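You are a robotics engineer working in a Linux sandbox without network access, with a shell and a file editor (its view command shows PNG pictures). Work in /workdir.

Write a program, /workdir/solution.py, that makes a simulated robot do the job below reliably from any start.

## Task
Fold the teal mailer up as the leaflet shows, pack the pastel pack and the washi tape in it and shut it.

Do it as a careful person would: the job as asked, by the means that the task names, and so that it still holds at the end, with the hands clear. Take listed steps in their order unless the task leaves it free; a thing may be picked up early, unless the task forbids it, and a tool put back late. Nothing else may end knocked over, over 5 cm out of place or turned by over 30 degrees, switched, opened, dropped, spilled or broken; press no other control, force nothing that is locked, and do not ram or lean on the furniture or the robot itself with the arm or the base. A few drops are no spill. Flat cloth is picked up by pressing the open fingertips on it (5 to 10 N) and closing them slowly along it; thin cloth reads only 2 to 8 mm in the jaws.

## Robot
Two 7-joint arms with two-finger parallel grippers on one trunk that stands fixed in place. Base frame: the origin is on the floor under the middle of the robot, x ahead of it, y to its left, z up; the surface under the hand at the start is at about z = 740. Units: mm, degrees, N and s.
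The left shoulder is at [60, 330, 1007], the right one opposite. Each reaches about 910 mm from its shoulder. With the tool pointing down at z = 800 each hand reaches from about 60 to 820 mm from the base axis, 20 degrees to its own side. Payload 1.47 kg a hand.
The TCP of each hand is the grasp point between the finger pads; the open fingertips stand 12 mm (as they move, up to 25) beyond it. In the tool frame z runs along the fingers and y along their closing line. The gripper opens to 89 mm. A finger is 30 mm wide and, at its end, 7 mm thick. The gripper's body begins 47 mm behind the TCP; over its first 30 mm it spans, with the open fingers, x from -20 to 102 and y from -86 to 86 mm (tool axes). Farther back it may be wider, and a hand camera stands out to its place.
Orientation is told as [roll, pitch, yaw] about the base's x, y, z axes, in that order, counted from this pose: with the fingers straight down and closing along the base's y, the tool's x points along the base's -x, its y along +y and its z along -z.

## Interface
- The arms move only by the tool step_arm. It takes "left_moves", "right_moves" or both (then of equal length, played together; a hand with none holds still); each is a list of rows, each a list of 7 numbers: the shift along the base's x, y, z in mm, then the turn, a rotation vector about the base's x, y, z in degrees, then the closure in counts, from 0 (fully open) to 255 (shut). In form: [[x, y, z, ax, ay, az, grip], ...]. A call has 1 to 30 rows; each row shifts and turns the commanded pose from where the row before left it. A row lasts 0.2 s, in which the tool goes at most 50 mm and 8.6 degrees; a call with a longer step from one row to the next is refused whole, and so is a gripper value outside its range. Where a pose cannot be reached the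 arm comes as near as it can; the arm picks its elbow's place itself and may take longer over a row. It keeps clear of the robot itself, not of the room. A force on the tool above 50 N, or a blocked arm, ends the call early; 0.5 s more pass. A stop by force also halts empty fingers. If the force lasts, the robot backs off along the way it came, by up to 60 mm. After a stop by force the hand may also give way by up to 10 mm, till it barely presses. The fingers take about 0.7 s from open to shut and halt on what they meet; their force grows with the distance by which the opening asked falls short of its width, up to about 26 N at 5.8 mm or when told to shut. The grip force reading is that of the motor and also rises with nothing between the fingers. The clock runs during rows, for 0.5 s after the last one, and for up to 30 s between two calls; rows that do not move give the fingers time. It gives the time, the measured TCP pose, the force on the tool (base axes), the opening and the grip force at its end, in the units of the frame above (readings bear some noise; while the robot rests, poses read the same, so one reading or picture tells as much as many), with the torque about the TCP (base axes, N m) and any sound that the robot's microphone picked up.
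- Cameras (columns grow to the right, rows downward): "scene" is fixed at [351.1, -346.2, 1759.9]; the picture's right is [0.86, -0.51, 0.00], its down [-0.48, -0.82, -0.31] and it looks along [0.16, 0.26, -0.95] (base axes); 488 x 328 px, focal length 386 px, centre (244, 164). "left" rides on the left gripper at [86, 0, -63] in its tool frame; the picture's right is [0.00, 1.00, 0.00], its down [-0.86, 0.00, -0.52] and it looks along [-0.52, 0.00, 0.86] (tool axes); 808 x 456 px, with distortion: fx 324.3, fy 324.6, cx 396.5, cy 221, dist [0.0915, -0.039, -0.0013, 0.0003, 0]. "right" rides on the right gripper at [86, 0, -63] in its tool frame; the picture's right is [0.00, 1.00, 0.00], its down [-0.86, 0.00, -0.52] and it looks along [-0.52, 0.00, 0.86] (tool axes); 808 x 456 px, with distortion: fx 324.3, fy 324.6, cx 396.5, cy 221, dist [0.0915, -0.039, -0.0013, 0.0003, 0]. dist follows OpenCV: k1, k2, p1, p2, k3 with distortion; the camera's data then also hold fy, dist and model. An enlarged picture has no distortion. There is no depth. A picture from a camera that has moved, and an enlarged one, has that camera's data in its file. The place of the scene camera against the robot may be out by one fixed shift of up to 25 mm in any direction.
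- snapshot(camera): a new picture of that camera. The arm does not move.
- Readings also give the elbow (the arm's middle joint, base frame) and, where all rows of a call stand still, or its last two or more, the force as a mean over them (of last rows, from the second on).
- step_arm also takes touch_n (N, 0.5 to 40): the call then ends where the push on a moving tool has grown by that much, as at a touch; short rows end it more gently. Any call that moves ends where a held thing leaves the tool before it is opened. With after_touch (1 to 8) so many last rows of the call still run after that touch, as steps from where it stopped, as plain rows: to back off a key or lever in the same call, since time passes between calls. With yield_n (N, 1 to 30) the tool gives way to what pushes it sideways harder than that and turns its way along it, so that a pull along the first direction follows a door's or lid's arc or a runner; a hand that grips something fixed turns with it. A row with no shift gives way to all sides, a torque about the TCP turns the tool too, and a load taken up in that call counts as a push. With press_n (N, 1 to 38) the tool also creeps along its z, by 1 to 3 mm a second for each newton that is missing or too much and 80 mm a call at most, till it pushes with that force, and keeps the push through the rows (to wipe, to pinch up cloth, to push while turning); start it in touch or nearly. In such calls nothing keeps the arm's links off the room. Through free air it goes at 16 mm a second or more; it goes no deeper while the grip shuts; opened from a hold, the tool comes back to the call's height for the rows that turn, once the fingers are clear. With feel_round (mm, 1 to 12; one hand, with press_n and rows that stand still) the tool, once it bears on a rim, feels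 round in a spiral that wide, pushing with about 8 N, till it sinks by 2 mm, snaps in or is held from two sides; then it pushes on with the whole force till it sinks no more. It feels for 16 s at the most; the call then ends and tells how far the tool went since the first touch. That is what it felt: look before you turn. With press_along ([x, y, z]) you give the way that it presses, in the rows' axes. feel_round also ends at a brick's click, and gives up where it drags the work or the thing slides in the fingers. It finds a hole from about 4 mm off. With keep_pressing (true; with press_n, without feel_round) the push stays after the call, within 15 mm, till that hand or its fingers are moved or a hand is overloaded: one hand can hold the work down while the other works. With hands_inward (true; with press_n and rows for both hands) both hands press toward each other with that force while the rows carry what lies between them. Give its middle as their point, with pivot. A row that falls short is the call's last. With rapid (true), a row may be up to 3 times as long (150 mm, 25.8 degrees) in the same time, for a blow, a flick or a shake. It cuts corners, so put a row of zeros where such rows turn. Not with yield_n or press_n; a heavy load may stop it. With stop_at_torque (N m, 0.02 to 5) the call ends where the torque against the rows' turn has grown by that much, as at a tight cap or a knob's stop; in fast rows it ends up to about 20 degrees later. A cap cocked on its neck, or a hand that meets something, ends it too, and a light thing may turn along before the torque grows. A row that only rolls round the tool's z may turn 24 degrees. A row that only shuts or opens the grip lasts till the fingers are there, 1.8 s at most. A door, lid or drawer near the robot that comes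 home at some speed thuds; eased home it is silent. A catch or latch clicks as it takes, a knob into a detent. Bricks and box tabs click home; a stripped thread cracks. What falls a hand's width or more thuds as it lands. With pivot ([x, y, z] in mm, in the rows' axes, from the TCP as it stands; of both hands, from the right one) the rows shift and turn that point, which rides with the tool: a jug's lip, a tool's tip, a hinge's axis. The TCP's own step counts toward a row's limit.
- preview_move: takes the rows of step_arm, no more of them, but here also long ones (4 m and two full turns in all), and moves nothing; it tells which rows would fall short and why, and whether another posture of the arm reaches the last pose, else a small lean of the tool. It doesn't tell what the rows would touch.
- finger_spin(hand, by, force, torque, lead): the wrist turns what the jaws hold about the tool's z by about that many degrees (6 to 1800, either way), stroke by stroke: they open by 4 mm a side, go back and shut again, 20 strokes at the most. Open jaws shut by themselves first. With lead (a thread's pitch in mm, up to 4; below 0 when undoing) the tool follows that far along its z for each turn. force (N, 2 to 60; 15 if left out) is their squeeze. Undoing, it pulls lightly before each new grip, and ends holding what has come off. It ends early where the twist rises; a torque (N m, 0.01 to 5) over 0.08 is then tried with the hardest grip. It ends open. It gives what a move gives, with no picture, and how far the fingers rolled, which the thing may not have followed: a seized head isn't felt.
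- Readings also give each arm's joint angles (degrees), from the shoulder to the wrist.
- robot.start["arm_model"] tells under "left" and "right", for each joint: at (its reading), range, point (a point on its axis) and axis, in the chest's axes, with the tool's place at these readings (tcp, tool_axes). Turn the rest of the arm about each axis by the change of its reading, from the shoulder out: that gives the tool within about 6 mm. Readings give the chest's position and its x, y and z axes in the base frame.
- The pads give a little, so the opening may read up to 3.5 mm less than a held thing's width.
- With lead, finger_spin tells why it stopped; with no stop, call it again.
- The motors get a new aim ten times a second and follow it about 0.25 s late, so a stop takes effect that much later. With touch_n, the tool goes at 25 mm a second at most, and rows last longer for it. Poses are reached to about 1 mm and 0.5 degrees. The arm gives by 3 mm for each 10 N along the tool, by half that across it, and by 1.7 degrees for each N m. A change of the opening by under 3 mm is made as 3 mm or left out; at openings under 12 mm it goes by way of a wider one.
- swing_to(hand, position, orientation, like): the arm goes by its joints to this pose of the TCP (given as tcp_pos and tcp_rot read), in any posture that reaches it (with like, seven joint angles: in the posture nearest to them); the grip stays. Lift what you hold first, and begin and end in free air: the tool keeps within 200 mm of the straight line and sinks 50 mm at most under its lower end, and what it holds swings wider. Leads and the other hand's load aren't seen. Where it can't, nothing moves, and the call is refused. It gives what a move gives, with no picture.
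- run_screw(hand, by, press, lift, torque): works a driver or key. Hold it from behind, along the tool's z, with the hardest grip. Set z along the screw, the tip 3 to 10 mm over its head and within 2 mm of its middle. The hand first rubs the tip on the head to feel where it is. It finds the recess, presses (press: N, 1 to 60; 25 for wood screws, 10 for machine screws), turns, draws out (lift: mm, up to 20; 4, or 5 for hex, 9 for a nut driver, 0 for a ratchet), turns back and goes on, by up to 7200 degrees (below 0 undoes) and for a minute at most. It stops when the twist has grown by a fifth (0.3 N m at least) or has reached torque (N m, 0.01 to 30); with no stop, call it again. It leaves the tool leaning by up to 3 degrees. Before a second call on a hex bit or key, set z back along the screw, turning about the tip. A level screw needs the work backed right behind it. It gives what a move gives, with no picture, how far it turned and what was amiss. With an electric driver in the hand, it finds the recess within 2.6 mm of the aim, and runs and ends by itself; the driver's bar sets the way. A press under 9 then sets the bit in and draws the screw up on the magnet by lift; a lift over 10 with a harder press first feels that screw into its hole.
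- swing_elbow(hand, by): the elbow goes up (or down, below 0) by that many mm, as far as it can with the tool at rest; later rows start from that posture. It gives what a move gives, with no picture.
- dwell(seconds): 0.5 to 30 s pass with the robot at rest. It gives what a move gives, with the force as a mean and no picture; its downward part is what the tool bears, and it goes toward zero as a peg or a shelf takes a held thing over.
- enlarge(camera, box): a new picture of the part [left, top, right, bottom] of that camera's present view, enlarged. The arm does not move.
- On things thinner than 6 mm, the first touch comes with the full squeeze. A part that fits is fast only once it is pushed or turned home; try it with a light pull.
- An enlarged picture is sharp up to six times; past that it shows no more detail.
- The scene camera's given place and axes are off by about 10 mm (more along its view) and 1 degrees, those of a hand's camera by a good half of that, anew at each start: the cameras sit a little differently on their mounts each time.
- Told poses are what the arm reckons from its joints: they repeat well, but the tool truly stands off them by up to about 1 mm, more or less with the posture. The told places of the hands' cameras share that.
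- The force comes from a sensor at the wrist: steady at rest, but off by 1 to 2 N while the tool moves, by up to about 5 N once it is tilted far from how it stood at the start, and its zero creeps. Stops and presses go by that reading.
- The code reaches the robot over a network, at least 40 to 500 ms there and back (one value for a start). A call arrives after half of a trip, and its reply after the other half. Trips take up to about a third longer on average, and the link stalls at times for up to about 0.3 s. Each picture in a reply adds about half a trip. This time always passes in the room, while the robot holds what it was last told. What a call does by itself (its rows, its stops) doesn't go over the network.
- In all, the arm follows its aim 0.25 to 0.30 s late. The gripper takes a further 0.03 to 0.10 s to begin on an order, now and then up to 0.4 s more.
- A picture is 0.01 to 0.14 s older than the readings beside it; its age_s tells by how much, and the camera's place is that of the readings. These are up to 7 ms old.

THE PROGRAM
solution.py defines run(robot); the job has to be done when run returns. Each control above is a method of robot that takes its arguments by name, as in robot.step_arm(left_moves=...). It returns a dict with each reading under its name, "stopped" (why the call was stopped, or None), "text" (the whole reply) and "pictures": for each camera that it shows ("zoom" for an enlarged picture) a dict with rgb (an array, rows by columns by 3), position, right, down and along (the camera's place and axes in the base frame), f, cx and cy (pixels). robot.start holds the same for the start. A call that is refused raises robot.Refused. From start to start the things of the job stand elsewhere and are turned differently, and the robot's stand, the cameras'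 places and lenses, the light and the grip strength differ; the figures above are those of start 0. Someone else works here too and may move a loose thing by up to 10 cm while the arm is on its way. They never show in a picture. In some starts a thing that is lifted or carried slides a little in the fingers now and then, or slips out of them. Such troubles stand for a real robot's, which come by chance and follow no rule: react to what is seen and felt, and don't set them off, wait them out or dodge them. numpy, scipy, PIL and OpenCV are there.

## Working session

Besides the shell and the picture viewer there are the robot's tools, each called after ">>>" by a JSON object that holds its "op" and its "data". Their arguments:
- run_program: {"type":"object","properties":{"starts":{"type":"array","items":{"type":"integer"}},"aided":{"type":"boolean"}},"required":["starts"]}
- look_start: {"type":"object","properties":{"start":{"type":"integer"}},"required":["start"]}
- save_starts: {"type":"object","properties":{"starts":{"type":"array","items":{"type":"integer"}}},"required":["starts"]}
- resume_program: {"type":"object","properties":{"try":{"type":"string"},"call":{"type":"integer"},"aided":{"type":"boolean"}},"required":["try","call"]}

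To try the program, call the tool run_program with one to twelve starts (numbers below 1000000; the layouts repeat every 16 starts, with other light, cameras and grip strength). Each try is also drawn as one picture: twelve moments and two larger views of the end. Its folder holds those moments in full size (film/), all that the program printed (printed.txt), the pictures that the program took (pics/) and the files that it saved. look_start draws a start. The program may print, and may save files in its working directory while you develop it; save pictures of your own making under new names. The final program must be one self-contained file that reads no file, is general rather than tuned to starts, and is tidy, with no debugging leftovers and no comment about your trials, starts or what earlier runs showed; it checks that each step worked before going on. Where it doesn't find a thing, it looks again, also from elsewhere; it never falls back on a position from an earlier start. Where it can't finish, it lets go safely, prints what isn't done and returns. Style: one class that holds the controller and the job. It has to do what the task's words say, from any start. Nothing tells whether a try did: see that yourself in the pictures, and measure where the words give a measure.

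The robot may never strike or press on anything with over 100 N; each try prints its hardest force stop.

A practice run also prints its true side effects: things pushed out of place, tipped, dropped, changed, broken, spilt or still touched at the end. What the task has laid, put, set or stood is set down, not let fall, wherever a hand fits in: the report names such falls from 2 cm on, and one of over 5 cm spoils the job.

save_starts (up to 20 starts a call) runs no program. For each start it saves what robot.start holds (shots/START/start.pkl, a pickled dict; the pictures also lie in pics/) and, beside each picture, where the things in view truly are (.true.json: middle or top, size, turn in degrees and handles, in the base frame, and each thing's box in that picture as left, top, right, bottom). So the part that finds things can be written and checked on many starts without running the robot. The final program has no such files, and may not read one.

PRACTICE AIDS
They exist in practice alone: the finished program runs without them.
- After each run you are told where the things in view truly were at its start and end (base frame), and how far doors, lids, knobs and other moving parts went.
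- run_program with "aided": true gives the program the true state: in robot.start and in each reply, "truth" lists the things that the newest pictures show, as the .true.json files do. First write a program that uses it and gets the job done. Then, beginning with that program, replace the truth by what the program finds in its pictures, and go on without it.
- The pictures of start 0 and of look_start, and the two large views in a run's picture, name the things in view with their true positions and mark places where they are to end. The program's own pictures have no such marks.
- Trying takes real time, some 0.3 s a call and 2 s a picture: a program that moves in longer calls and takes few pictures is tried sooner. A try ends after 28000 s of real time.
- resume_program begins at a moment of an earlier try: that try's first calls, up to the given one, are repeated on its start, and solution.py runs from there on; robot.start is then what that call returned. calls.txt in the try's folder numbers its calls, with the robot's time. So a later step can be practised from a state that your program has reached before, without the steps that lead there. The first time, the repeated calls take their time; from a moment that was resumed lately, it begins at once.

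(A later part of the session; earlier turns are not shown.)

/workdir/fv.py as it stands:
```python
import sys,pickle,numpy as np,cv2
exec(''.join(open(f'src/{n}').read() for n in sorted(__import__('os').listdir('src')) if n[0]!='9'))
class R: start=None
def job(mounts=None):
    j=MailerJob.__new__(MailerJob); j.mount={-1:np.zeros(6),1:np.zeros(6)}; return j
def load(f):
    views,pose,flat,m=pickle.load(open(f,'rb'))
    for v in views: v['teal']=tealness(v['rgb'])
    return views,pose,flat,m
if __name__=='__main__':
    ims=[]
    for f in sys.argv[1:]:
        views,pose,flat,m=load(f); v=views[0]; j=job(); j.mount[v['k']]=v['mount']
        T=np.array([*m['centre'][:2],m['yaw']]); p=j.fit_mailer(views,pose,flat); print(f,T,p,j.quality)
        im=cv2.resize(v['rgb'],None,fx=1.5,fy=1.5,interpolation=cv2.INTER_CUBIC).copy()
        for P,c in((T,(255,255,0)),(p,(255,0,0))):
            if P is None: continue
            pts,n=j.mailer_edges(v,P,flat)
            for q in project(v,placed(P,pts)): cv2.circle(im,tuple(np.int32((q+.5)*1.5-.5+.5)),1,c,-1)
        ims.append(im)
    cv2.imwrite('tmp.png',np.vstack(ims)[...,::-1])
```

```bash
cd /workdir && cat src/50_pack.py src/60_shut.py src/90_run.py dev.py
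```

```text
    # ------------------------------------------------------------------ packing

    def hand_for(self, thing):
        return -1 if self.things[thing][1] > WORK_Y else 1

    def find_thing(self, thing):
        """Look for the pack or the tape all over the table."""
        for v, s in ((430, 170), (380, 300), (520, 330), (400, 420)):
            for k in HAND:
                self.move(k, way(z=320, frame=ROBOT))
            self.things[thing] = self.spot(self.overview(v, s), thing)
            if self.things[thing] is not None:
                return
        raise RuntimeError(f"the {thing} is not to be seen")

    def over(self, k, thing, pose, z, **more):
        """A waypoint over a thing's grip, with the jaws across it."""
        turn = 30 if thing == TAPE else (85 - k * pose[2]) % 180 + 5
        shift = -GRIP_SHIFT[thing]
        return way(shift * sind(turn), shift * cosd(turn), z, frame=(pose[0], pose[1], SQUARE), turn=turn, **more)

    def pick(self, thing):
        """Take a thing from the table, looking at it till the fingers go down; the hand that holds it."""
        width = SIZE[thing][0]
        for _ in range(6):
            if self.things[thing] is None:
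                self.find_thing(thing)
            k, planned = self.hand_for(thing), self.things[thing]
            if np.linalg.norm(self.tip(k)[:2] - planned[:2]) > 45:
                self.move(k, way(z=max(self.height(k), 130), frame=ROBOT), self.over(k, thing, planned, 130, width=OPEN))
            self.move(k, self.over(k, thing, planned, 45, width=OPEN))
            pose = self.things[thing] = self.spot([self.look(k)], thing, planned, 30)
            if pose is None:
                self.move(k, way(z=240, frame=ROBOT))
                self.things[thing] = self.spot([self.look(k)], thing, planned, 220)
            if pose is None or np.linalg.norm(pose[:2] - planned[:2]) > 12:
                continue
            self.move(k, self.over(k, thing, pose, 28, width=width + 22))
            if self.feel_down(k, 8, push=5) is None:
                self.jaws(k, width, squeeze=True)
                if abs(self.opening(k) - width + 1.5) < 5:
                    self.things[thing] = None
                    return k, pose
                self.jaws(k, OPEN)
            self.move(k, way(z=45, frame=ROBOT))
        raise RuntimeError(f"the {thing} cannot be taken")

    def set_down(self, k, thing, floor=0.0):
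        """Lower a held thing till it bears and let it go; False, still holding it, if it bears too high."""
        z = self.feel_down(k, floor - 3)
        if z is not None and z > floor + 15:
            return False
        self.jaws(k, SIZE[thing][0] + 7)
        return True

    def set_aside(self, thing, k, spots):
        """Move a thing to the first of the spots that has the table under it."""
        while spots and (self.things[thing] is None or abs(spots[0][1]) > abs(self.things[thing][1])):
            beyond = (spots[0][0], spots[0][1] - 25 * k, SQUARE)
            self.move(k, way(z=130, frame=ROBOT), way(0, 0, 130, turn=45, width=0, frame=beyond), way(z=30, frame=ROBOT))
            z = self.feel_down(k, -8)
            self.move(k, way(z=60, frame=ROBOT))
            if z is not None and z > -4:
                break
            spots = [spot for spot in spots if abs(spot[1]) < abs(spots[0][1]) - 15]
        self.check(spots, f"there is no room for the {thing}")
        k, pose = self.pick(thing)
        spot = vec(*spots[0][:2], pose[2])
        self.move(k, way(z=16, frame=ROBOT), self.over(k, thing, spot, 16), step=20)
        self.check(self.set_down(k, thing), f"the {thing} cannot be set down")
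        self.move(k, way(z=130, frame=ROBOT))
        self.things[thing] = spot

    def pack_things(self):
        """The pack goes in near the middle, where the hand fits, and is pushed aside to make room for the tape."""
        k = LEAD
        for _ in range(7):
            view = self.find_box(k)
            pack, tape = (self.packed(thing, view) for thing in SIZE)
            if pack is not None and tape is None and abs(pack[0]) < 43:
                self.push_pack(k, *pack[:2])
                continue
            self.move(k, way(260, -30))
            if pack is None:
                k = self.put_in(PACK, 13 * LEAD, 3)
            elif tape is None:
                k = self.put_in(TAPE, -17 * np.sign(pack[0]), -10)
            else:
                return
        raise RuntimeError("the pack and the tape are not both seen in the mailer")

    def packed(self, thing, view):
        """Where a thing lies on the floor of the box, in the mailer's frame, or None."""
        pose = self.spot([view], thing, self.box, 100, CARD + HEIGHT)
        where = None if pose is None else vec(*seen_from(self.box, (*pose[:2], 0))[:2], wrap(pose[2] - self.box[2], 180))
        self.note(thing, where)
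        return where if where is not None and abs(where[0]) < 80 and abs(where[1]) < 50 else None

    def push_pack(self, k, u, v):
        """Push the pack from its place toward the nearer side wall, leaving room there for the lid's wing."""
        side = k * np.sign(u)
        self.move(k, way(k * u - 42 * side, min(v - 4, -2), 100, turn=0, width=0), way(z=30))
        if self.feel_down(k, 8, push=4) is None:
            self.move(k, way(14 * side), step=8)
            self.move(k, way(6 * side))
        self.move(k, way(z=100))

    def put_in(self, thing, u, v):
        """Carry a thing low over the table, lift it over a side wall and set it down inside; the hand that did."""
        k, _ = self.pick(thing)
        hand_v = v - GRIP_SHIFT[thing]
        aside = max(k * seen_from(self.box, self.tip(k))[0], 275)
        self.move(k, way(z=16, frame=ROBOT), way(aside), way(275, hand_v, turn=0), way(245), way(235, hand_v, 84),
                  way(k * u), step=25)
        held = self.spot([self.look(k)], thing, self.tip(k), 30, self.height(k) + HEIGHT - 3)
        if held is not None:
            slid = seen_from(self.box, (*held[:2], 0))[1] - v
            self.note("held", slid)
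            if abs(slid) > 5:
                self.move(k, way(v=min(hand_v - slid + 2 * np.sign(slid), 0)))
        if not self.set_down(k, thing, CARD):
            self.move(k, way(z=100), way(275), way(z=30))
            raise RuntimeError(f"the {thing} does not go in")
        self.move(k, way(z=100))
        return k

    # ------------------------------------------------------------------ shutting

    def fold_lid_flaps(self):
        k = LEAD
        self.swing(k, self.box, 260, -30, 280, 270)
        self.swing(-k, self.box, 260, -30, 280, 270)
        self.move(k, way(190, 20, 220, turn=270, out=45, width=50), way(150, HALF_DEPTH, 211), way(70, HALF_DEPTH, 131))
        self.jaws(k, CARD, squeeze=True)
        self.check(1 < self.opening(k) < 7, "the lid is not in the jaws")
        self.fold_tuck(-k)
        self.fold_wing(-k)
        self.move(-k, way(190, -70, 150, turn=270, out=8))
        self.hold_front(-k, 55)
        self.jaws(k, 50)
        self.move(k, way(150, HALF_DEPTH, 211))
        self.fold_wing(k)
        self.release_front(-k)

    def fold_tuck(self, k):
        """Crease the tuck flap less than square: its spring against the front wall will hold the lid shut."""
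        def sweep(angle):
            return way(20, HALF_DEPTH - 44 * sind(angle) + 6.5 * np.clip(3 * cosd(angle), -1, 1),
                       183.5 + 44 * cosd(angle) + CARD / 2 * sind(angle))

        self.crease(k, [way(150, 0, 275, turn=270, width=0), way(20, 90, 275), way(20, 85, 227)], sweep, 135)
        self.move(k, way(180, 0, 240))

    def fold_wing(self, k):
        def sweep(angle):
            return way(87.5 + 40 * cosd(angle) + 5 * sind(angle),
                       HALF_DEPTH - 6 * cosd(angle) - 40 * sind(angle) + 16 * np.clip(2 * cosd(angle), -1, 1), 118)

        self.crease(k, [way(190, 95, 170, turn=180, out=60, width=0), way(170, 95, 118), way(128, 95, 118)], sweep, 155)
        self.move(k, way(s=190, z=150))

    def shut_lid(self):
        """One hand lowers the lid; the other stops the box from sliding, then guides the tuck flap inside."""
        guide, lid = LEAD, -LEAD

        def on_lid(angle):
            return way(0, HALF_DEPTH + 15 - 60 * cosd(angle) + CARD / 2 * sind(angle),
                       64 + 60 * sind(angle) + CARD / 2 * cosd(angle))

        self.move(lid, way(150, 0, 230, turn=200, width=50), way(0, 100, 230, turn=180), way(0, 95, 124))
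        self.move(guide, way(130, -100, 150, turn=90, ahead=-20), way(0, -95, 70, ahead=-40),
                  way(0, -85, 14, ahead=-48), way(0, -67, 14))
        self.move(lid, *[on_lid(angle) for angle in np.linspace(90, 35, 8)])
        self.move(guide, way(0, -110, 30), way(0, -110, 97))
        self.move(lid, on_lid(29))
        self.move(guide, way(0, -85, 97), way(0, -53, 93), step=8)
        self.move(lid, *[on_lid(angle) for angle in np.linspace(29, 17, 4)])
        self.move(guide, way(0, -100, 100), way(130, -100, 150, ahead=-20))
        self.move(lid, *[on_lid(angle) for angle in (12, 6, 0, -5)])
        self.wait(3)
        self.move(lid, way(z=110), step=10)
        self.wait(3)
        self.move(lid, way(v=-30))
        z = self.feel_down(lid, 55, push=1.5)
        self.move(lid, way(z=200), way(200))
        self.check(z is not None and z < 69, "the lid does not stay shut")

    # ------------------------------------------------------------------ the job

    def note(self, *what):
        pass

    def run(self):
        steps = [("lay the mailer out", self.prepare), ("fold the box", self.fold_box),
                 ("pack the things", lambda: self.attempt(self.pack_things, tries=5)), ("fold the lid's flaps", self.fold_lid_flaps),
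                 ("shut the lid", self.shut_lid)]
        for done, (name, step) in enumerate(steps):
            try:
                step()
            except (RuntimeError, self.robot.Refused) as trouble:
                self.let_go()
                print(f"Stopped, as {trouble}. Not done: {', '.join(name for name, _ in steps[done:])}.")
                return
        print("The mailer is folded, packed and shut.")


def run(robot):
    MailerJob(robot).run()
import sys, pickle
np.set_printoptions(precision=1,suppress=True,linewidth=250)
class Spy:
    """logs every call with the truth, if there is one"""
    def __init__(s,robot):
        s.r=robot; s.start=robot.start; s.Refused=robot.Refused; s.n=0; s.T={}; s.A={}; s.f=open('log.txt','w'); s.job=None; s.t=0; s.fine=1.9; s.eat(robot.start); s.P={}
    def eat(s,r):
        for t in r.get('truth',[]) or []: s.T[t['name'].replace('teal mailer ','')]=t
    def log(s,*a): print(*a,file=s.f,flush=True)
    def __getattr__(s,name):
        def call(**kw):
            fr=sys._getframe(1); st=[]
            while fr:
                if fr.f_code.co_name not in('play','move','move_both','<listcomp>','<dictcomp>','<module>','run','_run_code','run_path','_run_module_code','_run_module_as_main','look'): st.append((fr.f_code.co_name,fr.f_lineno))
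                fr=fr.f_back
            s.n+=1; tag='<'.join(f'{a}:{b}' if i<2 else a for i,(a,b) in enumerate(st[:2]))
            try: r=getattr(s.r,name)(**kw)
            except Exception as e: s.log(s.n,tag,'REFUSED',e); raise
            s.eat(r); j=s.job; s.t=r.get('time_s',s.t)
            if name=='snapshot': return r
            o=[s.n,'t%.0f'%s.t,tag]
            fr=j.box if j.box is not None else ROBOT; old=j.reading; j.reading=r
            for k in HAND:
                if HAND[k]+'_moves' in kw or kw.get('hand')==HAND[k] or np.linalg.norm(j.force(k))>6:
                    p=seen_from(fr,j.tip(k))*(k,1,1); F=j.force(k)@turned((0,0,fr[2]))*(k,1,1); q=j.read(k,'joint angles')
                    o+=[HAND[k][0].upper(),'%.0f,%.0f,%.0f'%tuple(p),'F%.1f,%.1f,%.1f'%tuple(F),'w%.1f'%j.opening(k),'q%d,%d,%d,%d'%(q[0],q[2],q[5],q[6])]
            j.reading=old
            if 'teal mailer' in s.T:
                m=s.T['teal mailer']; d=seen_from(fr,m['centre']); o+=['| d%.0f,%.0f,%.0f'%(d[0],d[1],wrap(m['yaw']-fr[2]))+(' tilt%d'%m['tilt'] if m['tilt']>2 else '')]
                for k,t in sorted(s.T.items()):
                    if 'now' in t and abs(t["now"]-s.A.get(k,0))>s.fine: s.A[k]=t['now']; o.append(''.join(w[0] for w in k.split())+'=%.0f'%t['now'])
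                for k in (PACK,TAPE):
                    if k in s.T:
                        t=s.T[k]; c=np.array(t['centre']+[t['yaw'],t['tilt']])
                        if k not in s.P or abs(c-s.P[k]).max()>2.5: s.P[k]=c; o.append(k.split()[1]+'@%.0f,%.0f,%.0f'%tuple(seen_from(fr,c[:3]))+'/%.0f/%.0f'%(wrap(c[3]-fr[2]),c[4]))
            o+=['#'+l[:110] for l in r['text'].split('\n') if not l.startswith(('left_','right_','chest','time_s','stops so far')) and 'joints allow' not in l and 'as much as was asked' not in l]
            s.log(*o); return r
        return call
class Dev(MailerJob):
    def note(self,*a): self.robot.log('   note',*a)
    def fit_mailer(self,views,pose,flat_sides=None,calibrate=False):
        self.quality=None; p=super().fit_mailer(views,pose,flat_sides,calibrate); m=self.robot.T.get('teal mailer')
        self.note('fit',p,self.quality,'err',None if p is None or m is None else p-(*m['centre'][:2],m['yaw']))
        if flat_sides is not None or p is None: pickle.dump(([{a:b for a,b in v.items() if a!='teal'} for v in views],pose,flat_sides,m),open('fit%03d.pkl'%self.robot.n,'wb'))
        return p
    def match(self,view,thing,*a):
        r=super().match(view,thing,*a); self.note('likeness',thing,round(r[0],2)); return r
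    def let_go(self):
        self.note('LET GO',sys.exc_info()[1]); super().let_go()
    def state(self): return dict(box=None if self.box is None else self.box.tolist(),edge=self.edge,things={k:None if v is None else v.tolist() for k,v in self.things.items()},mount={k:v.tolist() for k,v in self.mount.items()},grip=self.grip,yaw={k:float(self.goal[k][3]) for k in HAND})
    def restore(self,st):
        self.box=np.array(st['box']); self.edge=st['edge']; self.things={k:None if v is None else np.array(v) for k,v in st['things'].items()}; self.mount={k:np.array(v) for k,v in st['mount'].items()}; self.grip=st['grip']
        for k in HAND: self.goal[k][3]=st['yaw'][k]; self.settle(k)
def marked(name):
    def step(self,*a,**k):
        with open('states.txt','a') as f: print(self.robot.n,name,a,'|',repr(self.state()).replace('np.float64',''),file=f)
        return getattr(MailerJob,name)(self,*a,**k)
    setattr(Dev,name,step)
for _n in('fold_box','raise_side','roll_side','pack_things','fold_lid_flaps','shut_lid','fold_ear','put_in','push_pack'): marked(_n)
def dev(robot):
    s=Spy(robot)
    if 'left_tcp_pos' not in robot.start: s.start=robot.dwell(seconds=.5)
    s.job=Dev(s); return s.job
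```

View /workdir/start0/pics/000_scene.png

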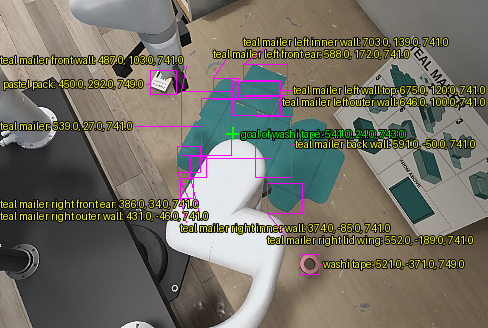

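```bash
cd /workdir && cat cal.py mk.sh lg.sh nt.sh && ls runs | tail -20 && ls pics | head -30 && ls runs/059_* | head -40
```

```text
from fv import *
import glob,json,re,os
def groups(run):
    snaps=[int(l.split()[0]) for l in open(run+'/calls.txt') if 'snapshot' in l]
    files=[f for f in sorted(glob.glob(run+'/pics/*.json')) if not os.path.basename(f).startswith('000') and 'scene' not in f and 'true' not in f]
    assert len(snaps)==len(files),(run,len(snaps),len(files))
    V={}
    for n,f in zip(snaps,files):
        d=json.load(open(f)); rgb=cv2.imread(f[:-5]+'.png')[...,::-1].copy()
        V[n]=dict(d,rgb=rgb,k=-1 if 'left' in f else 1,axes=np.array([d['right'],d['down'],d['along']]).T,position=np.array(d['position']),mount=np.zeros(6),teal=tealness(rgb))
    G=[];n=0;B=[]
    for l in open(run+'/log.txt'):
        if l[0].isdigit(): n=int(l.split()[0]); tag=l
        if 'note fit' in l and 'None' not in l:
            a=re.findall(r'\[([^]]*)\]',l); p=np.array(a[0].split(),float); e=np.array(a[-1].split(),float); T=(p-e).round()
            if 'find_box' in tag: B.append((V[n+1],p,T,[1] if not B else ()))
            elif 'find_blank:' in tag.split()[2].split('<')[0]: 
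                s=[x for x in snaps if x<=n+2][-4:]; G.append(([V[x] for x in s],p,T))
            else: G.append(([V[n+1],V[n+2]],p,T))
    return G,B
def misses(pose,mount,view,points,normals,ends):
    a,b=(project(view,placed(pose,p),mount) for p in (points,points+np.cross((0,0,1),normals)))
    along,across=b-a,ends-a
    return (along[:,0]*across[:,1]-along[:,1]*across[:,0])/np.linalg.norm(along,axis=1)
def joint(G,sig=(3,3,5,.3,.3,.3),w=1):
    x=np.r_[np.zeros(12),np.concatenate([g[1] for g in G])]
    M=lambda x,v:x[:6] if v['k']<0 else x[6:12]
    for reach in(26,14,7,4):
        tr=[]
        for i,g in enumerate(G):
            for v in g[0]:
                v=dict(v,mount=M(x,v)); P=x[12+3*i:15+3*i]; t=MailerJob.trace(v,P,*MailerJob.mailer_edges(v,P,None),reach)
                if len(t[0]): tr.append((i,v,t))
        f=lambda x:np.concatenate([misses(x[12+3*i:15+3*i],M(x,v),v,*t) for i,v,t in tr]+[x[:12]/np.tile(sig,2)])
        r=least_squares(f,x,loss='cauchy',f_scale=reach/4,x_scale='jac'); x=r.x
    return x,np.median(abs(r.fun))
def boxerr(B,x):
    j=job(); j.mount={-1:x[:6],1:x[6:12]}; o=[]
    for v,p,T,flat in B:
        q=j.fit_mailer([v],p,flat); o.append(np.full(3,9.) if q is None else q-T)
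    return np.array(o)
if __name__=='__main__':
    np.set_printoptions(precision=1,suppress=True,linewidth=200)
    from multiprocessing import Pool
    def one(run):
        G,B=groups(run); out=run+'\n'
        for name,g,sig in(('now',G[:1],(3,3,5,.3,.3,.3)),('weak',G[:1],(8,8,10,1,1,1)),('all',G,(3,3,5,.3,.3,.3)),('allw',G,(8,8,10,1,1,1))):
            x,m=joint(g,sig); e=boxerr(B,x) if B else np.zeros((1,3))
            out+=f'  {name:5s}{x[:6]}{x[6:12]} res {m:.2f} box {e[1:-1].mean(0)} {e[-1]}\n'
        return out
    with Pool(6) as p: print(''.join(p.map(one,sys.argv[1:])))
#!/bin/bash
# mk.sh RUN CALL  < body (methods of j)   -> builds solution.py that restores the state and runs the body
cd /workdir
st=$(grep "^$2 " runs/$1*/states.txt | tail -1 | cut -d'|' -f2-)
{ echo "def run(robot):"; echo "    j=dev(robot); j.restore($st); j.robot.n=$2"; sed 's/^/    /'; } > exp.py
./build.sh exp.py
#!/bin/bash
# lg.sh RUN [FROM TO] : compact log
cd /workdir; d=$(ls -d runs/$1* | tail -1)
awk -v a=${2:-0} -v b=${3:-9999} '{ if ($1 ~ /^[0-9]+$/) n=$1; if (n>=a && n<=b) { if ($2 ~ /^t[0-9]+$/) $2=""; print } }' $d/log.txt | sed 's/<step:[0-9]*//; s/<fold_box:[0-9]*//; s/ q[-0-9,]*//g; s/np.int64//; s/array//g; s/  */ /g' | cut -c1-${W:-170}
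#!/bin/bash
# nt.sh RUN : notes and events of each start of a batch
cd /workdir
for d in runs/$1*; do echo "== $d"; grep "note\|#" $d/log.txt | grep -v "crease\|heard: click" | sed 's/np.int64//; s/np.float64//; s/array//g; s/  */ /g; s/^ note //; s/pastel //g; s/washi //g' | awk '/^likeness/{ if ($3>0.4) printf "%s%s ", substr($2,1,1), $3; next} /^fit/{ if ($2=="None") {print "FITNONE"; next}; sub(/^.*err /,""); print; next} /None$/{next} /^held/{printf "held%.1f ",$2; next} {print}' | cut -c1-260 | tr '\n' ';'; echo; done
054_start34
055_start34
056_start37
056_start40
056_start45
056_start48
056_start49
056_start51
056_start55
056_start57
057_start37
058_start37
059_start37
059_start40
059_start51
059_start58
059_start59
059_start60
059_start62
059_start63
a.png
all_scene.png
b.png
leaf.png
m.png
m2.png
m_top.png
top00.png
top01.png
top02.png
top03.png
top04.png
top05.png
top06.png
top07.png
top08.png
top09.png
top10.png
top11.png
top12.png
top13.png
top14.png
top15.png
runs/059_start37:
calls.txt
film
film.png
fit115.pkl
fit141.pkl
fit155.pkl
fit162.pkl
fit176.pkl
log.txt
pics
printed.txt
solution.py
states.txt

runs/059_start40:
calls.txt
film
film.png
fit127.pkl
fit153.pkl
fit168.pkl
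fit175.pkl
fit189.pkl
log.txt
pics
printed.txt
solution.py
states.txt

runs/059_start51:
calls.txt
film
film.png
fit041.pkl
fit064.pkl
fit143.pkl
fit169.pkl
fit183.pkl
fit190.pkl
```

View /workdir/pics/leaf.png

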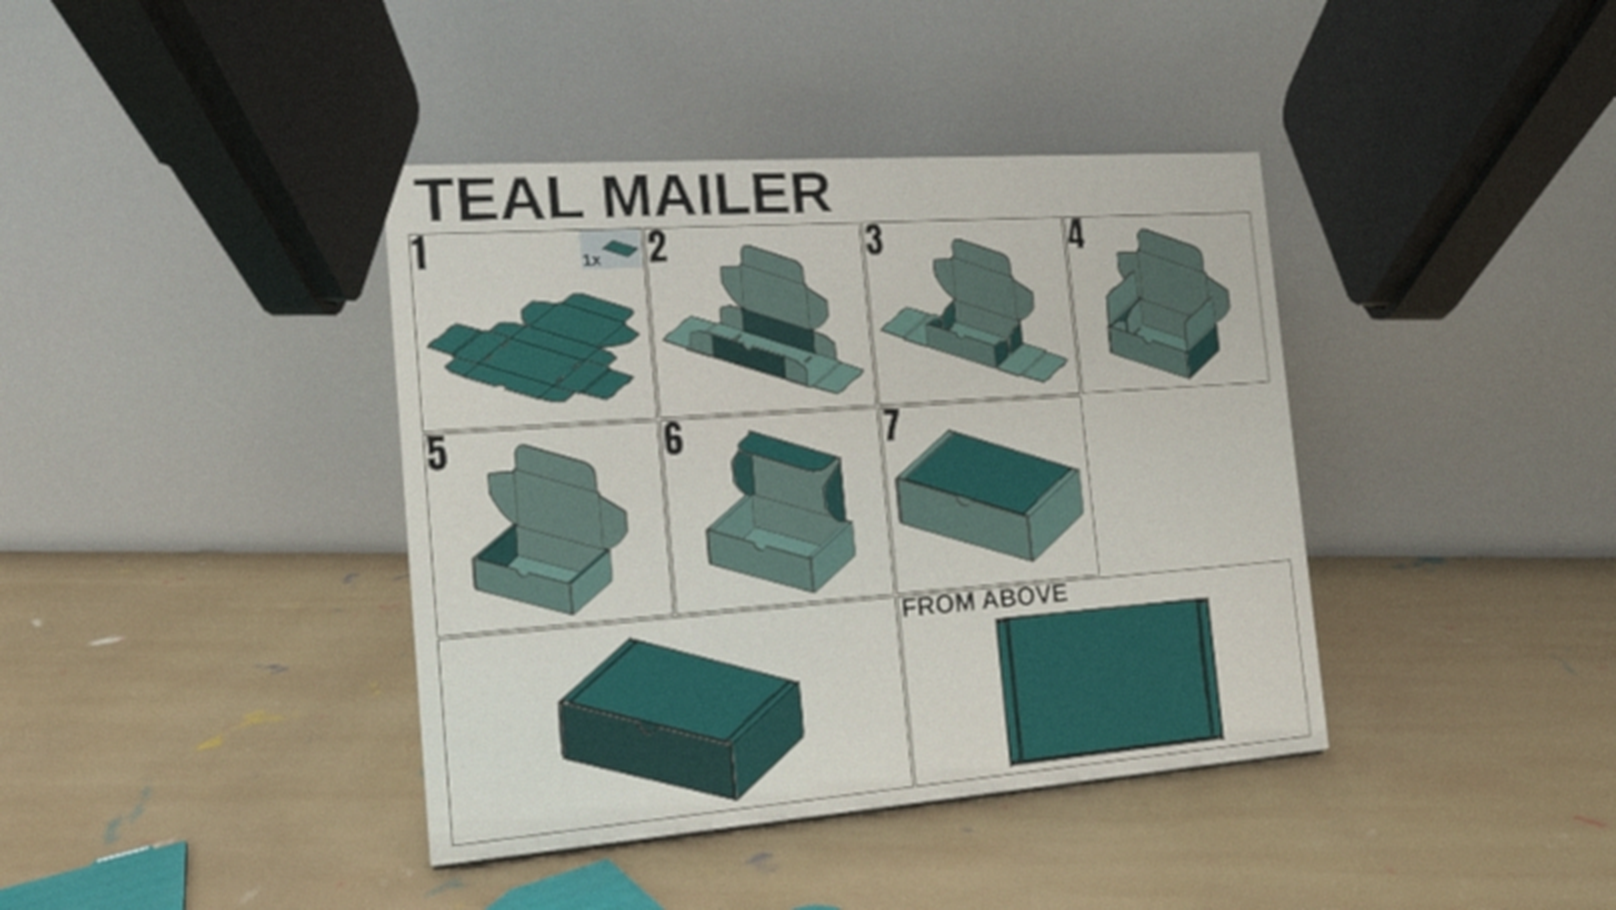

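```bash
cd /workdir && ./lg.sh 059_start51 0 70; ./nt.sh 059
```

```text
1 swing:322<overview:499 L 170,430,338 F0.0,-0.2,0.0 w88.7 | d-40,610,-108 pack@-288,549,9/88/0 tape@327,521,9/32/0
2 swing:322<overview:499 R 170,430,337 F0.8,-0.2,0.0 w88.7 | d-40,610,-108
5 find_blank:510<prepare:542 L 201,520,259 F0.1,0.0,-0.1 w88.7 R 129,521,261 F0.4,-0.1,0.4 w88.7 | d-40,610,-108
 note fit [615. 40. 160.8] (447, (503), ([171., 276.])) err [ 5. 0. -1.2]
 note likeness pastel pack 0.95
 note likeness pastel pack 0.96
 note likeness washi tape 0.4
 note likeness washi tape 0.81
8 feel_table_edge:555<prepare:545 L -343,141,14 F-0.4,0.1,0.2 w0.0 R 57,338,261 F-0.1,0.5,0.4 w88.7 | d5,2,1
9 feel_down:317<feel_table_edge:557 L -343,140,-11 F-0.0,0.0,0.3 w0.0 | d5,2,1
10 feel_table_edge:558<prepare:545 L -255,109,-11 F-0.6,0.3,0.1 w0.0 | d5,2,1
11 feel_table_edge:560<prepare:545 L -243,-43,200 F-0.1,0.0,-0.5 w0.0 | d5,2,1
12 set_aside:900<attempt:347 R -63,471,30 F0.1,0.1,-0.4 w0.0 | d5,2,1
13 feel_down:317<set_aside:901 R -63,470,0 F0.1,0.3,0.2 w0.0 | d5,2,1
14 set_aside:902<attempt:347 R -62,471,60 F0.3,0.4,-0.1 w0.0 | d5,2,1
15 pick:870<set_aside:907 R -29,379,130 F0.7,0.5,0.1 w88.7 | d5,2,1
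16 pick:871<set_aside:907 R -29,379,45 F0.1,0.4,0.7 w88.7 | d5,2,1
 note likeness washi tape 0.8
18 pick:878<set_aside:907 R -33,376,28 F-0.2,-0.1,-0.5 w68.7 | d5,2,1
19 feel_down:317<pick:879 R -33,376,8 F0.6,0.2,0.2 w68.7 | d5,2,1
20 jaws:310<pick:880 R -33,376,4 F0.6,0.2,0.5 w47.3 | d5,2,1
21 set_aside:909<attempt:347 R -55,447,16 F0.1,0.1,-0.5 w47.3 | d5,2,1 tape@-54,447,21/141/0
22 feel_down:317<set_down:890 R -54,447,4 F0.0,0.5,0.8 w47.3 | d5,2,1 tape@-53,447,9/141/0
23 jaws:310<set_down:893 R -54,447,5 F0.1,0.6,0.1 w54.5 | d5,2,1
24 set_aside:911<attempt:347 R -54,448,130 F-0.1,-0.7,-0.3 w54.5 | d5,2,1
25 slide_blank:599<prepare:550 L -172,-92,170 F-0.1,0.1,0.5 w0.0 R -173,91,170 F0.2,0.5,0.0 w0.0 | d5,2,1
 note fit [611.4 44. 160.9] (102, (121), ([27., 75.])) err [ 1.4 4. -1.1]
28 slide_blank:599<prepare:550 L -172,-92,170 F-0.0,0.2,0.5 w0.0 R -173,92,170 F0.6,0.1,0.5 w0.0 | d0,4,1
 note fit [611.4 43.8 160.9] (101, (121), ([25., 76.])) err [ 1.4 3.8 -1.1]
31 slide_blank:603<prepare:550 L -173,-92,12 F-0.0,0.0,0.3 w0.0 R -173,92,12 F-0.1,-0.1,-0.1 w0.0 | d0,4,1
32 feel_down:317<slide_blank:604 L -172,-92,-0 F0.0,0.6,0.3 w0.0 | d0,4,1
33 feel_down:317<slide_blank:604 R -172,91,1 F0.2,0.3,0.6 w0.0 | d0,4,1
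34 slide_blank:606<prepare:550 L -160,-79,-0 F-0.2,0.2,0.3 w0.0 R -161,79,1 F-0.8,0.7,1.2 w0.0 | d0,4,1
35 slide_blank:607<prepare:550 L -215,83,-0 F-0.4,0.4,1.0 w0.0 R -140,127,1 F-0.3,1.5,1.6 w0.0 | d39,105,19
36 slide_blank:609<prepare:550 L -163,-83,170 F-0.3,0.2,0.2 w0.0 R -164,82,170 F0.2,0.2,-0.3 w0.0 | d2,-0,0
 note fit [540.7 -39.2 178.5] (104, (127), ([30., 74.])) err [ 0.7 3.8 -1.5]
39 slide_blank:599<prepare:550 L 173,-92,170 F-0.2,0.2,0.3 w0.0 R 173,90,170 F0.4,0.3,-0.1 w0.0 | d1,4,1
 note fit None (52, (138), ([23., 29.])) err None
42 swing:322<overview:499 L -116,-206,325 F-0.2,0.6,0.1 w0.0 | d1,4,1
43 swing:322<overview:499 R 107,134,325 F0.1,0.6,-0.1 w0.0 | d1,4,1
46 find_blank:510<find_blank_again:521 L -43,-161,260 F-0.1,0.0,0.3 w0.0 R 34,169,260 F0.5,0.3,-0.4 w0.0 | d1,4,1
 note fit [542.7 -42.3 179. ] (407, (438), ([152., 255.])) err [ 2.7 0.7 -1. ]
49 slide_blank:603<prepare:550 L 170,-94,12 F-0.1,0.5,0.1 w0.0 R 176,87,11 F0.2,0.3,0.0 w0.0 | d3,1,1
50 feel_down:317<slide_blank:604 L 171,-94,0 F0.0,0.4,0.9 w0.0 | d3,1,1
51 feel_down:317<slide_blank:604 R 175,87,0 F0.1,0.7,0.4 w0.0 | d3,1,1
52 slide_blank:606<prepare:550 L 159,-81,0 F0.2,-0.0,0.4 w0.0 R 163,75,0 F1.0,2.4,2.4 w0.0 | d1,-1,0
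53 slide_blank:607<prepare:550 L -155,-157,0 F-0.0,-0.3,4.2 w0.0 R -11,161,-0 F1.7,1.3,3.6 w0.0 | d68,2,90
54 slide_blank:609<prepare:550 L 163,-83,170 F0.2,0.1,0.2 w0.0 R 164,82,170 F0.5,-0.1,0.3 w0.0 | d0,3,-1
 note fit [476.7 -39.7 -91.4] (88, (145), ([38., 50.])) err [ 1.7 3.3 -0.4]
57 push_to_edge:628<prepare:547 L 172,92,8 F-0.9,-0.3,0.1 w0.0 R 172,91,8 F0.7,-0.4,0.5 w0.0 | d3,-2,0
58 feel_down:317<push_to_edge:629 L 172,92,-0 F-0.6,-0.1,0.1 w0.0 | d3,-2,0
59 feel_down:317<push_to_edge:629 R 172,91,0 F0.9,-0.8,0.6 w0.0 | d3,-2,0
60 push_to_edge:632<prepare:547 L 160,89,0 F0.4,-0.0,1.9 w0.0 R 160,89,-0 F1.1,-0.8,2.4 w0.0 | d2,-2,0
61 push_to_edge:634<prepare:547 L 161,79,0 F-0.6,1.7,2.9 w0.0 R 161,79,-0 F1.3,1.6,3.0 w0.0 | d1,1,0
62 push_to_edge:635<prepare:547 L 163,82,170 F-0.2,-0.0,-0.3 w0.0 R 164,83,169 F-0.3,-0.5,-0.1 w0.0 | d1,0,0
 note fit None (121, (221), ([35., 86.])) err None
65 swing:322<overview:499 L 210,-16,325 F-0.1,-0.3,0.1 w0.0 | d1,0,0
66 swing:322<overview:499 R 130,-17,325 F0.5,-0.3,0.3 w0.0 | d1,0,0
69 find_blank:510<find_blank_again:521 L 163,-41,260 F-0.2,-0.0,0.1 w0.0 R 167,-41,261 F0.6,-1.0,0.9 w0.0 | d1,0,0
 note fit [447.8 -42.6 -89.8] (425, (451), ([211., 214.])) err [ 0.8 -1.6 0.2]
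== runs/059_start37
[ 0.7 0.7 -0.1];p0.94 p0.44 t0.6 t0.87 t0.81 [ 0.1 0.6 -0.1];[-0.2 0.6 0.1];[-0.9 0.1 -0.1];[ 1.6 0.7 -0.3];[ 1.2 0.4 -0.3];p0.93 p0.76 held-4.8 [ 1.3 0.7 -0.4];p0.94 pack [-13.7 2.6 0.4];[ 1.5 0.7 -0.2];p0.94 pack [-53.3 3.1 -0.7];t0.82 t0.75 held0.1 [ 0.6 0.2 -0.3];p0.98 pack [-52.5 3.3 -0.5];t0.97 tape [ 16.9 -10.6 -88.5];
== runs/059_start40
[ 1. -1.5 0.4];p0.95 p0.95 t0.67 p0.92 [-0. -1.4 0.4];[-0.3 -0.6 0.6];[ 0.3 -0.9 0.2];[-0.4 0. -0.2];[-0.4 -1.4 -0.4];[ 1.3 0.7 -0.5];[ 1.7 0.5 -0.5];p0.85 p0.85 held2.1 [ 1.5 0.4 -0.7];p0.95 pack [-13.6 3.2 0.3];[ 1.9 0.3 -0.7];p0.96 pack [-53.7 4.3 -0.9];t0.81 t0.78 held-1.2 [ 0.9 0. -0.5];p0.98 pack [-53. 4.8 -1.1];t0.97 tape [ 17.3 -11. 89.9];
== runs/059_start51
[ 5. 0. -1.2];p0.95 p0.96 t0.81 t0.8 [ 1.4 4. -1.1];[ 1.4 3.8 -1.1];[ 0.7 3.8 -1.5];FITNONE;[ 2.7 0.7 -1. ];[ 1.7 3.3 -0.4];FITNONE;[ 0.8 -1.6 0.2];[ 2. -1.5 -0.1];[ 1.2 -3.8 0.1];p0.96 p0.83 held4.8 [ 1.4 -2.8 0.2];p0.93 pack [-10.4 4.2 0.3];[ 1.4 -3. 0.2];p0.95 pack [-51.4 3.9 -0.1];t0.74 t0.7 held0.4 [ 3.1 4. -0.2];p0.98 pack [-48.8 3.8 -0.4];t0.96 tape [ 21.8 -16. -89.2];
== runs/059_start58
[-0.2 -0.2 0.1];p0.97 p0.44 t0.75 t0.84 t0.82 [-0.5 -0.7 0.5];[-1.6 0.7 -0. ];[-2. 0.5 -0.1];[ 1.5 -1. -0. ];[ 1.8 -2.3 -0.3];p0.96 p0.83 held2.0 [ 1.5 -2.3 -0.4];p0.94 pack [-11.9 3.8 0.1];[ 1.5 -2.3 -0.4];p0.94 pack [-52.1 4.8 -0.6];t0.81 t0.74 held0.3 [ 0.1 1.1 -0.6];p0.97 pack [-50.5 5. -0.3];t0.97 tape [21.3 -9. 89.6];
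== runs/059_start59
[-0.1 -0.4 0.1];p0.97 p0.94 t0.75 t0.82 p0.93 t0.79 [ 0.2 -0.4 -0. ];[-0.5 -1.7 0. ];[-2.6 1. -0.2];64 t114 raise_front_and_back:731<fold_box:689 L 65,42,122 F0.8,-1.6,1.1 w3.2 q107,-77,55,105 | d1,51,-1 tilt79 bw=78 fw=3 #stopped in row 8 (right hand): the held thing left the tool; the commanded pose is now the measured one;69 t118 raise_front_and_back:736<fold_box:689 R 121,122,36 F0.0,0.3,-0.1 w88.8 q152,-128,49,44 | d2,60,0 tilt77 bw=75 #stopped in row 3 (right hand): the held thing left the tool; the commanded pose is now the measured one;[0.7 0. 0.1];[ 1. -0.9 0.6];p0.94 p0.86 held0.7 [ 0.6 -1.1 0.6];p0.96 pack [-12.7 1.4 -0. ];[ 0.5 -1.4 0.6];p0.94 pack [-52.4 1.3 -0.2];t0.76 t0.7 held1.3 [ 2.3 -0.6 0.5];p0.97 pack [-50.8 1.1 -0.4];t0.96 tape [ 20.1 -15.6 -88.9];
== runs/059_start60
[-0. 0.7 0.4];p0.97 p0.97 t0.85 [-0.1 0.2 0.3];[ 0.7 0.1 -0.1];[-0.6 0.3 0.1];[ 1.2 1.5 -0.6];[1.2 1.6 0.5];p0.94 136 t279 put_in:953<step:1103 L 190,-11,84 F-0.1,0.4,0.0 w0.0 q47,-23,43,-160 | d2,-1,-0 pack@-235,2,9/180/0 #stopped in row 14 (left hand): the held thing left the tool; the commanded pose is now the measured one;LET GO stopped in row 14 (left hand): the held thing left the tool; the commanded pose is now the measured one;[0.3 1.9 0.5];p0.96 p0.97 p0.97 p0.84 held3.5 [1.6 1.4 0.5];p0.95 pack [-14.3 4.4 0.1];[1.7 1.3 0.6];p0.96 pack [-52.9 4.2 -0.6];t0.83 t0.78 held-1.3 [1.3 0.8 0.6];p0.97 pack [-52.5 4.8 -0.6];t0.97 tape [ 16.9 -10.7 -87.9];
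== runs/059_start62
[ 0.2 -0. -0.3];p0.96 p0.95 t0.75 p0.93 [-1.1 -0.1 -0.3];[-1.5 -0.4 0.1];[-1.2 0.2 0.1];[ 1.3 0. -0.3];[ 0.8 -1.6 -0.2];p0.93 p0.84 held4.6 [ 1.4 -1.7 -0.1];p0.96 pack [-10.8 1.8 0.1];[ 1.3 -1.7 -0.2];p0.96 pack [-52.8 2.1 -0.2];t0.81 t0.74 held-0.7 [ 2. 1. -0.1];p0.97 pack [-50.9 2. -0.3];t0.97 tape [ 20. -12.4 -89.5];
== runs/059_start63
[ 0.1 -0.2 -0.3];p0.95 p0.94 t0.85 p0.95 t0.83 [-0.9 -0.1 -0.4];[-1.4 -0.5 0.3];[-0.4 -0.5 0.6];[0.4 0.9 0.1];[ 0.2 -0.5 0.1];[-0.5 -0.6 -0.1];[-0.3 -0.6 0.2];[ 2.2 1.3 -0.8];[1.7 0.3 0. ];p0.95 p0.85 held2.8 [1.6 0.2 0.1];p0.96 pack [-13. 4.5 0.1];[ 1.7 0.1 -0. ];p0.96 pack [-52.9 5.1 -0.4];t0.83 t0.79 held-2.0 [ 0.2 -0.1 -0.1];p0.97 pack [-52.4 5.3 -0.3];t0.97 tape [ 17.7 -9.2 -88.9];
```

```bash
cd /workdir && for d in runs/059* runs/056_start4[589] runs/056_start5[57]; do echo $d $(grep "note crease" $d/log.txt | sed 's/.*\[//; s/\]//' | awk '{printf "%.1f ", sqrt($1*$1+$2*$2+$3*$3)}'); done; grep "note crease" runs/059_start40/log.txt; ./lg.sh 059_start40 190 260
```

```text
runs/059_start37 1.2 0.9 0.9 1.1 3.1 3.1 1.6
runs/059_start40 1.7 0.8 0.9 1.1 2.7 2.2 1.5
runs/059_start51 1.3 0.6 1.1 0.9 3.9 5.8 1.7
runs/059_start58 0.9 0.9 0.9 0.9 3.4 3.6 1.7
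runs/059_start59 0.9 0.8 1.3 1.1 3.0 3.3 2.1
runs/059_start60 0.9 0.5 0.6 1.0 3.6 3.0 1.6
runs/059_start62 1.0 0.6 1.2 1.0 3.0 4.8 1.9
runs/059_start63 1.3 0.9 0.7 0.7 2.8 1.8 1.9
runs/056_start45 1.1 1.2 0.9 1.1 2.9 1.7 1.3
runs/056_start48 1.2 0.9 0.9 0.8 3.4 1.9 1.3
runs/056_start49 1.2 0.8 1.7 1.4 2.6 3.4 1.7
runs/056_start55 1.3 1.6 1.1 1.1 3.6 3.1 1.9
runs/056_start57 0.8 0.8 0.7 0.9 3.5 2.9 1.4
   note crease [-0.9 -0.7  1.2]
   note crease [ 0.5 -0.5  0.3]
   note crease [0.9 0.2 0.1]
   note crease [-0.7  0.7  0.4]
   note crease [-1.   0.5  2.5]
   note crease [-1.4 -1.6 -0.5]
   note crease [-0.9  1.2  0.1]
190 pack_things:923 R 260,-31,280 F-0.1,0.1,-0.1 w88.8 | d0,-1,0
191 swing:322<fold_lid_flaps:971 L 260,-30,268 F-0.0,-0.1,0.0 w88.8 | d0,-1,0
192 swing:322<fold_lid_flaps:972 R 260,-30,268 F-0.6,0.1,0.3 w88.8 | d0,-1,0
193 fold_lid_flaps:973 L 69,61,130 F-1.5,0.2,0.1 w49.5 | d0,-1,0
194 jaws:310<fold_lid_flaps:974 L 68,61,129 F-1.6,0.2,0.2 w2.7 | d0,-1,0
195 crease:775<fold_tuck:991 R 19,24,156 F-0.3,-1.9,3.1 w0.0 | d-1,0,0 tf=132
196 wait:313<crease:776 | d0,0,0
197 crease:778<fold_tuck:991 R 20,29,206 F-0.2,-0.1,0.2 w0.0 | d-1,0,0 tf=76
 note crease [-1. 0.5 2.5]
198 fold_tuck:992<fold_lid_flaps:976 R 180,-0,240 F0.0,-0.1,-0.3 w0.0 | d-1,-1,0
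199 crease:775<fold_wing:999 R 72,15,118 F2.1,0.1,0.1 w0.0 | d-4,-1,-1 rlw=118 pack@-57,5,12/-2/0 tape@13,-11,12/52/0
200 crease:775<fold_wing:999 R 54,34,118 F1.2,-1.8,0.2 w0.0 | d-1,0,0 rlw=160 pack@-54,6,12/-1/0 tape@16,-9,12/53/0
201 wait:313<crease:776 | d0,1,0
202 crease:778<fold_wing:999 R 106,34,118 F-0.6,-0.0,0.2 w0.0 | d0,-1,0 rlw=93
 note crease [-1.4 -1.6 -0.5]
203 fold_wing:1000<fold_lid_flaps:977 R 189,33,150 F-0.8,-0.4,0.2 w0.0 | d-1,-1,0
204 fold_lid_flaps:978 R 191,-70,150 F-0.2,0.2,0.1 w0.0 | d-1,-1,0
205 hold_front:763<fold_lid_flaps:979 R 55,-61,3 F-0.5,0.1,-0.1 w39.9 | d-1,-1,0
206 jaws:310<hold_front:765 R 55,-61,2 F-0.8,-0.1,-0.1 w2.7 | d-1,0,0
207 jaws:310<fold_lid_flaps:980 L 69,61,131 F-1.7,0.1,0.2 w50.1 | d-1,0,0
208 fold_lid_flaps:981 L 150,61,211 F-1.7,0.1,0.1 w50.4 | d-1,0,0
209 crease:775<fold_wing:999 L 58,25,118 F-0.7,-0.5,0.3 w0.0 | d1,2,-1 llw=141
210 crease:775<fold_wing:999 L 53,33,118 F-1.7,-0.8,0.7 w0.0 | d1,1,-1 llw=152 l=-3
211 wait:313<crease:776 | d0,1,-1
212 crease:778<fold_wing:999 L 105,32,118 F-2.6,0.4,0.1 w0.0 | d-1,0,0 llw=88
 note crease [-0.9 1.2 0.1]
213 fold_wing:1000<fold_lid_flaps:982 L 190,32,150 F-2.8,0.2,0.4 w0.0 | d0,0,0
214 jaws:310<release_front:769 R 55,-61,3 F-0.5,-0.3,0.1 w39.9 | d-1,0,0
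215 release_front:771<fold_lid_flaps:983 R 154,-62,91 F-0.4,-0.6,-0.4 w39.9 | d-1,0,0
216 shut_lid:1010 R 1,94,124 F-0.5,-0.3,-0.1 w50.1 | d-1,0,0
217 shut_lid:1011 L -0,-68,13 F-2.7,0.1,-1.9 w0.0 | d-1,0,0
218 shut_lid:1013 R 0,28,102 F-0.4,1.6,2.9 w50.1 | d0,-3,-1 bw=91 l=50 pack@-53,3,12/-2/0 tape@16,-12,12/53/0
219 shut_lid:1014 L 1,-112,97 F-2.4,0.1,-2.1 w0.0 | d0,-3,-1
220 shut_lid:1015 R 1,24,96 F0.3,0.2,3.9 w50.1 | d0,-3,-1 l=56
221 shut_lid:1016 L -1,-55,92 F-3.3,-2.7,-2.1 w0.0 | d0,-3,-1 tf=110
222 shut_lid:1017 R -0,21,90 F0.4,1.5,9.4 w50.4 | d0,-3,-1 l=63
223 shut_lid:1018 L 129,-101,150 F-0.8,0.0,-0.7 w0.0 | d0,-3,-1 l=69 tf=103
224 shut_lid:1019 R -0,16,64 F-0.1,-2.6,8.6 w50.4 | d0,-3,-1 l=91 tf=88
225 wait:313<shut_lid:1020 R -0,16,64 F-0.3,-2.1,8.1 w50.4 | d0,-3,-1
226 shut_lid:1021 R 0,16,111 F-0.8,0.2,-0.1 w50.1 | d0,-3,-1
227 wait:313<shut_lid:1022 | d0,-3,-1
228 shut_lid:1023 R 1,-31,110 F0.4,0.1,0.0 w50.1 | d0,-3,-1
229 feel_down:317<shut_lid:1024 R 1,-31,63 F-0.8,-0.3,0.5 w50.1 | d0,-3,-1
230 shut_lid:1025 L 130,-100,150 F-1.0,-0.3,-1.0 w0.0 R 200,-31,199 F-0.7,0.1,-0.1 w50.1 | d0,-3,-1
```

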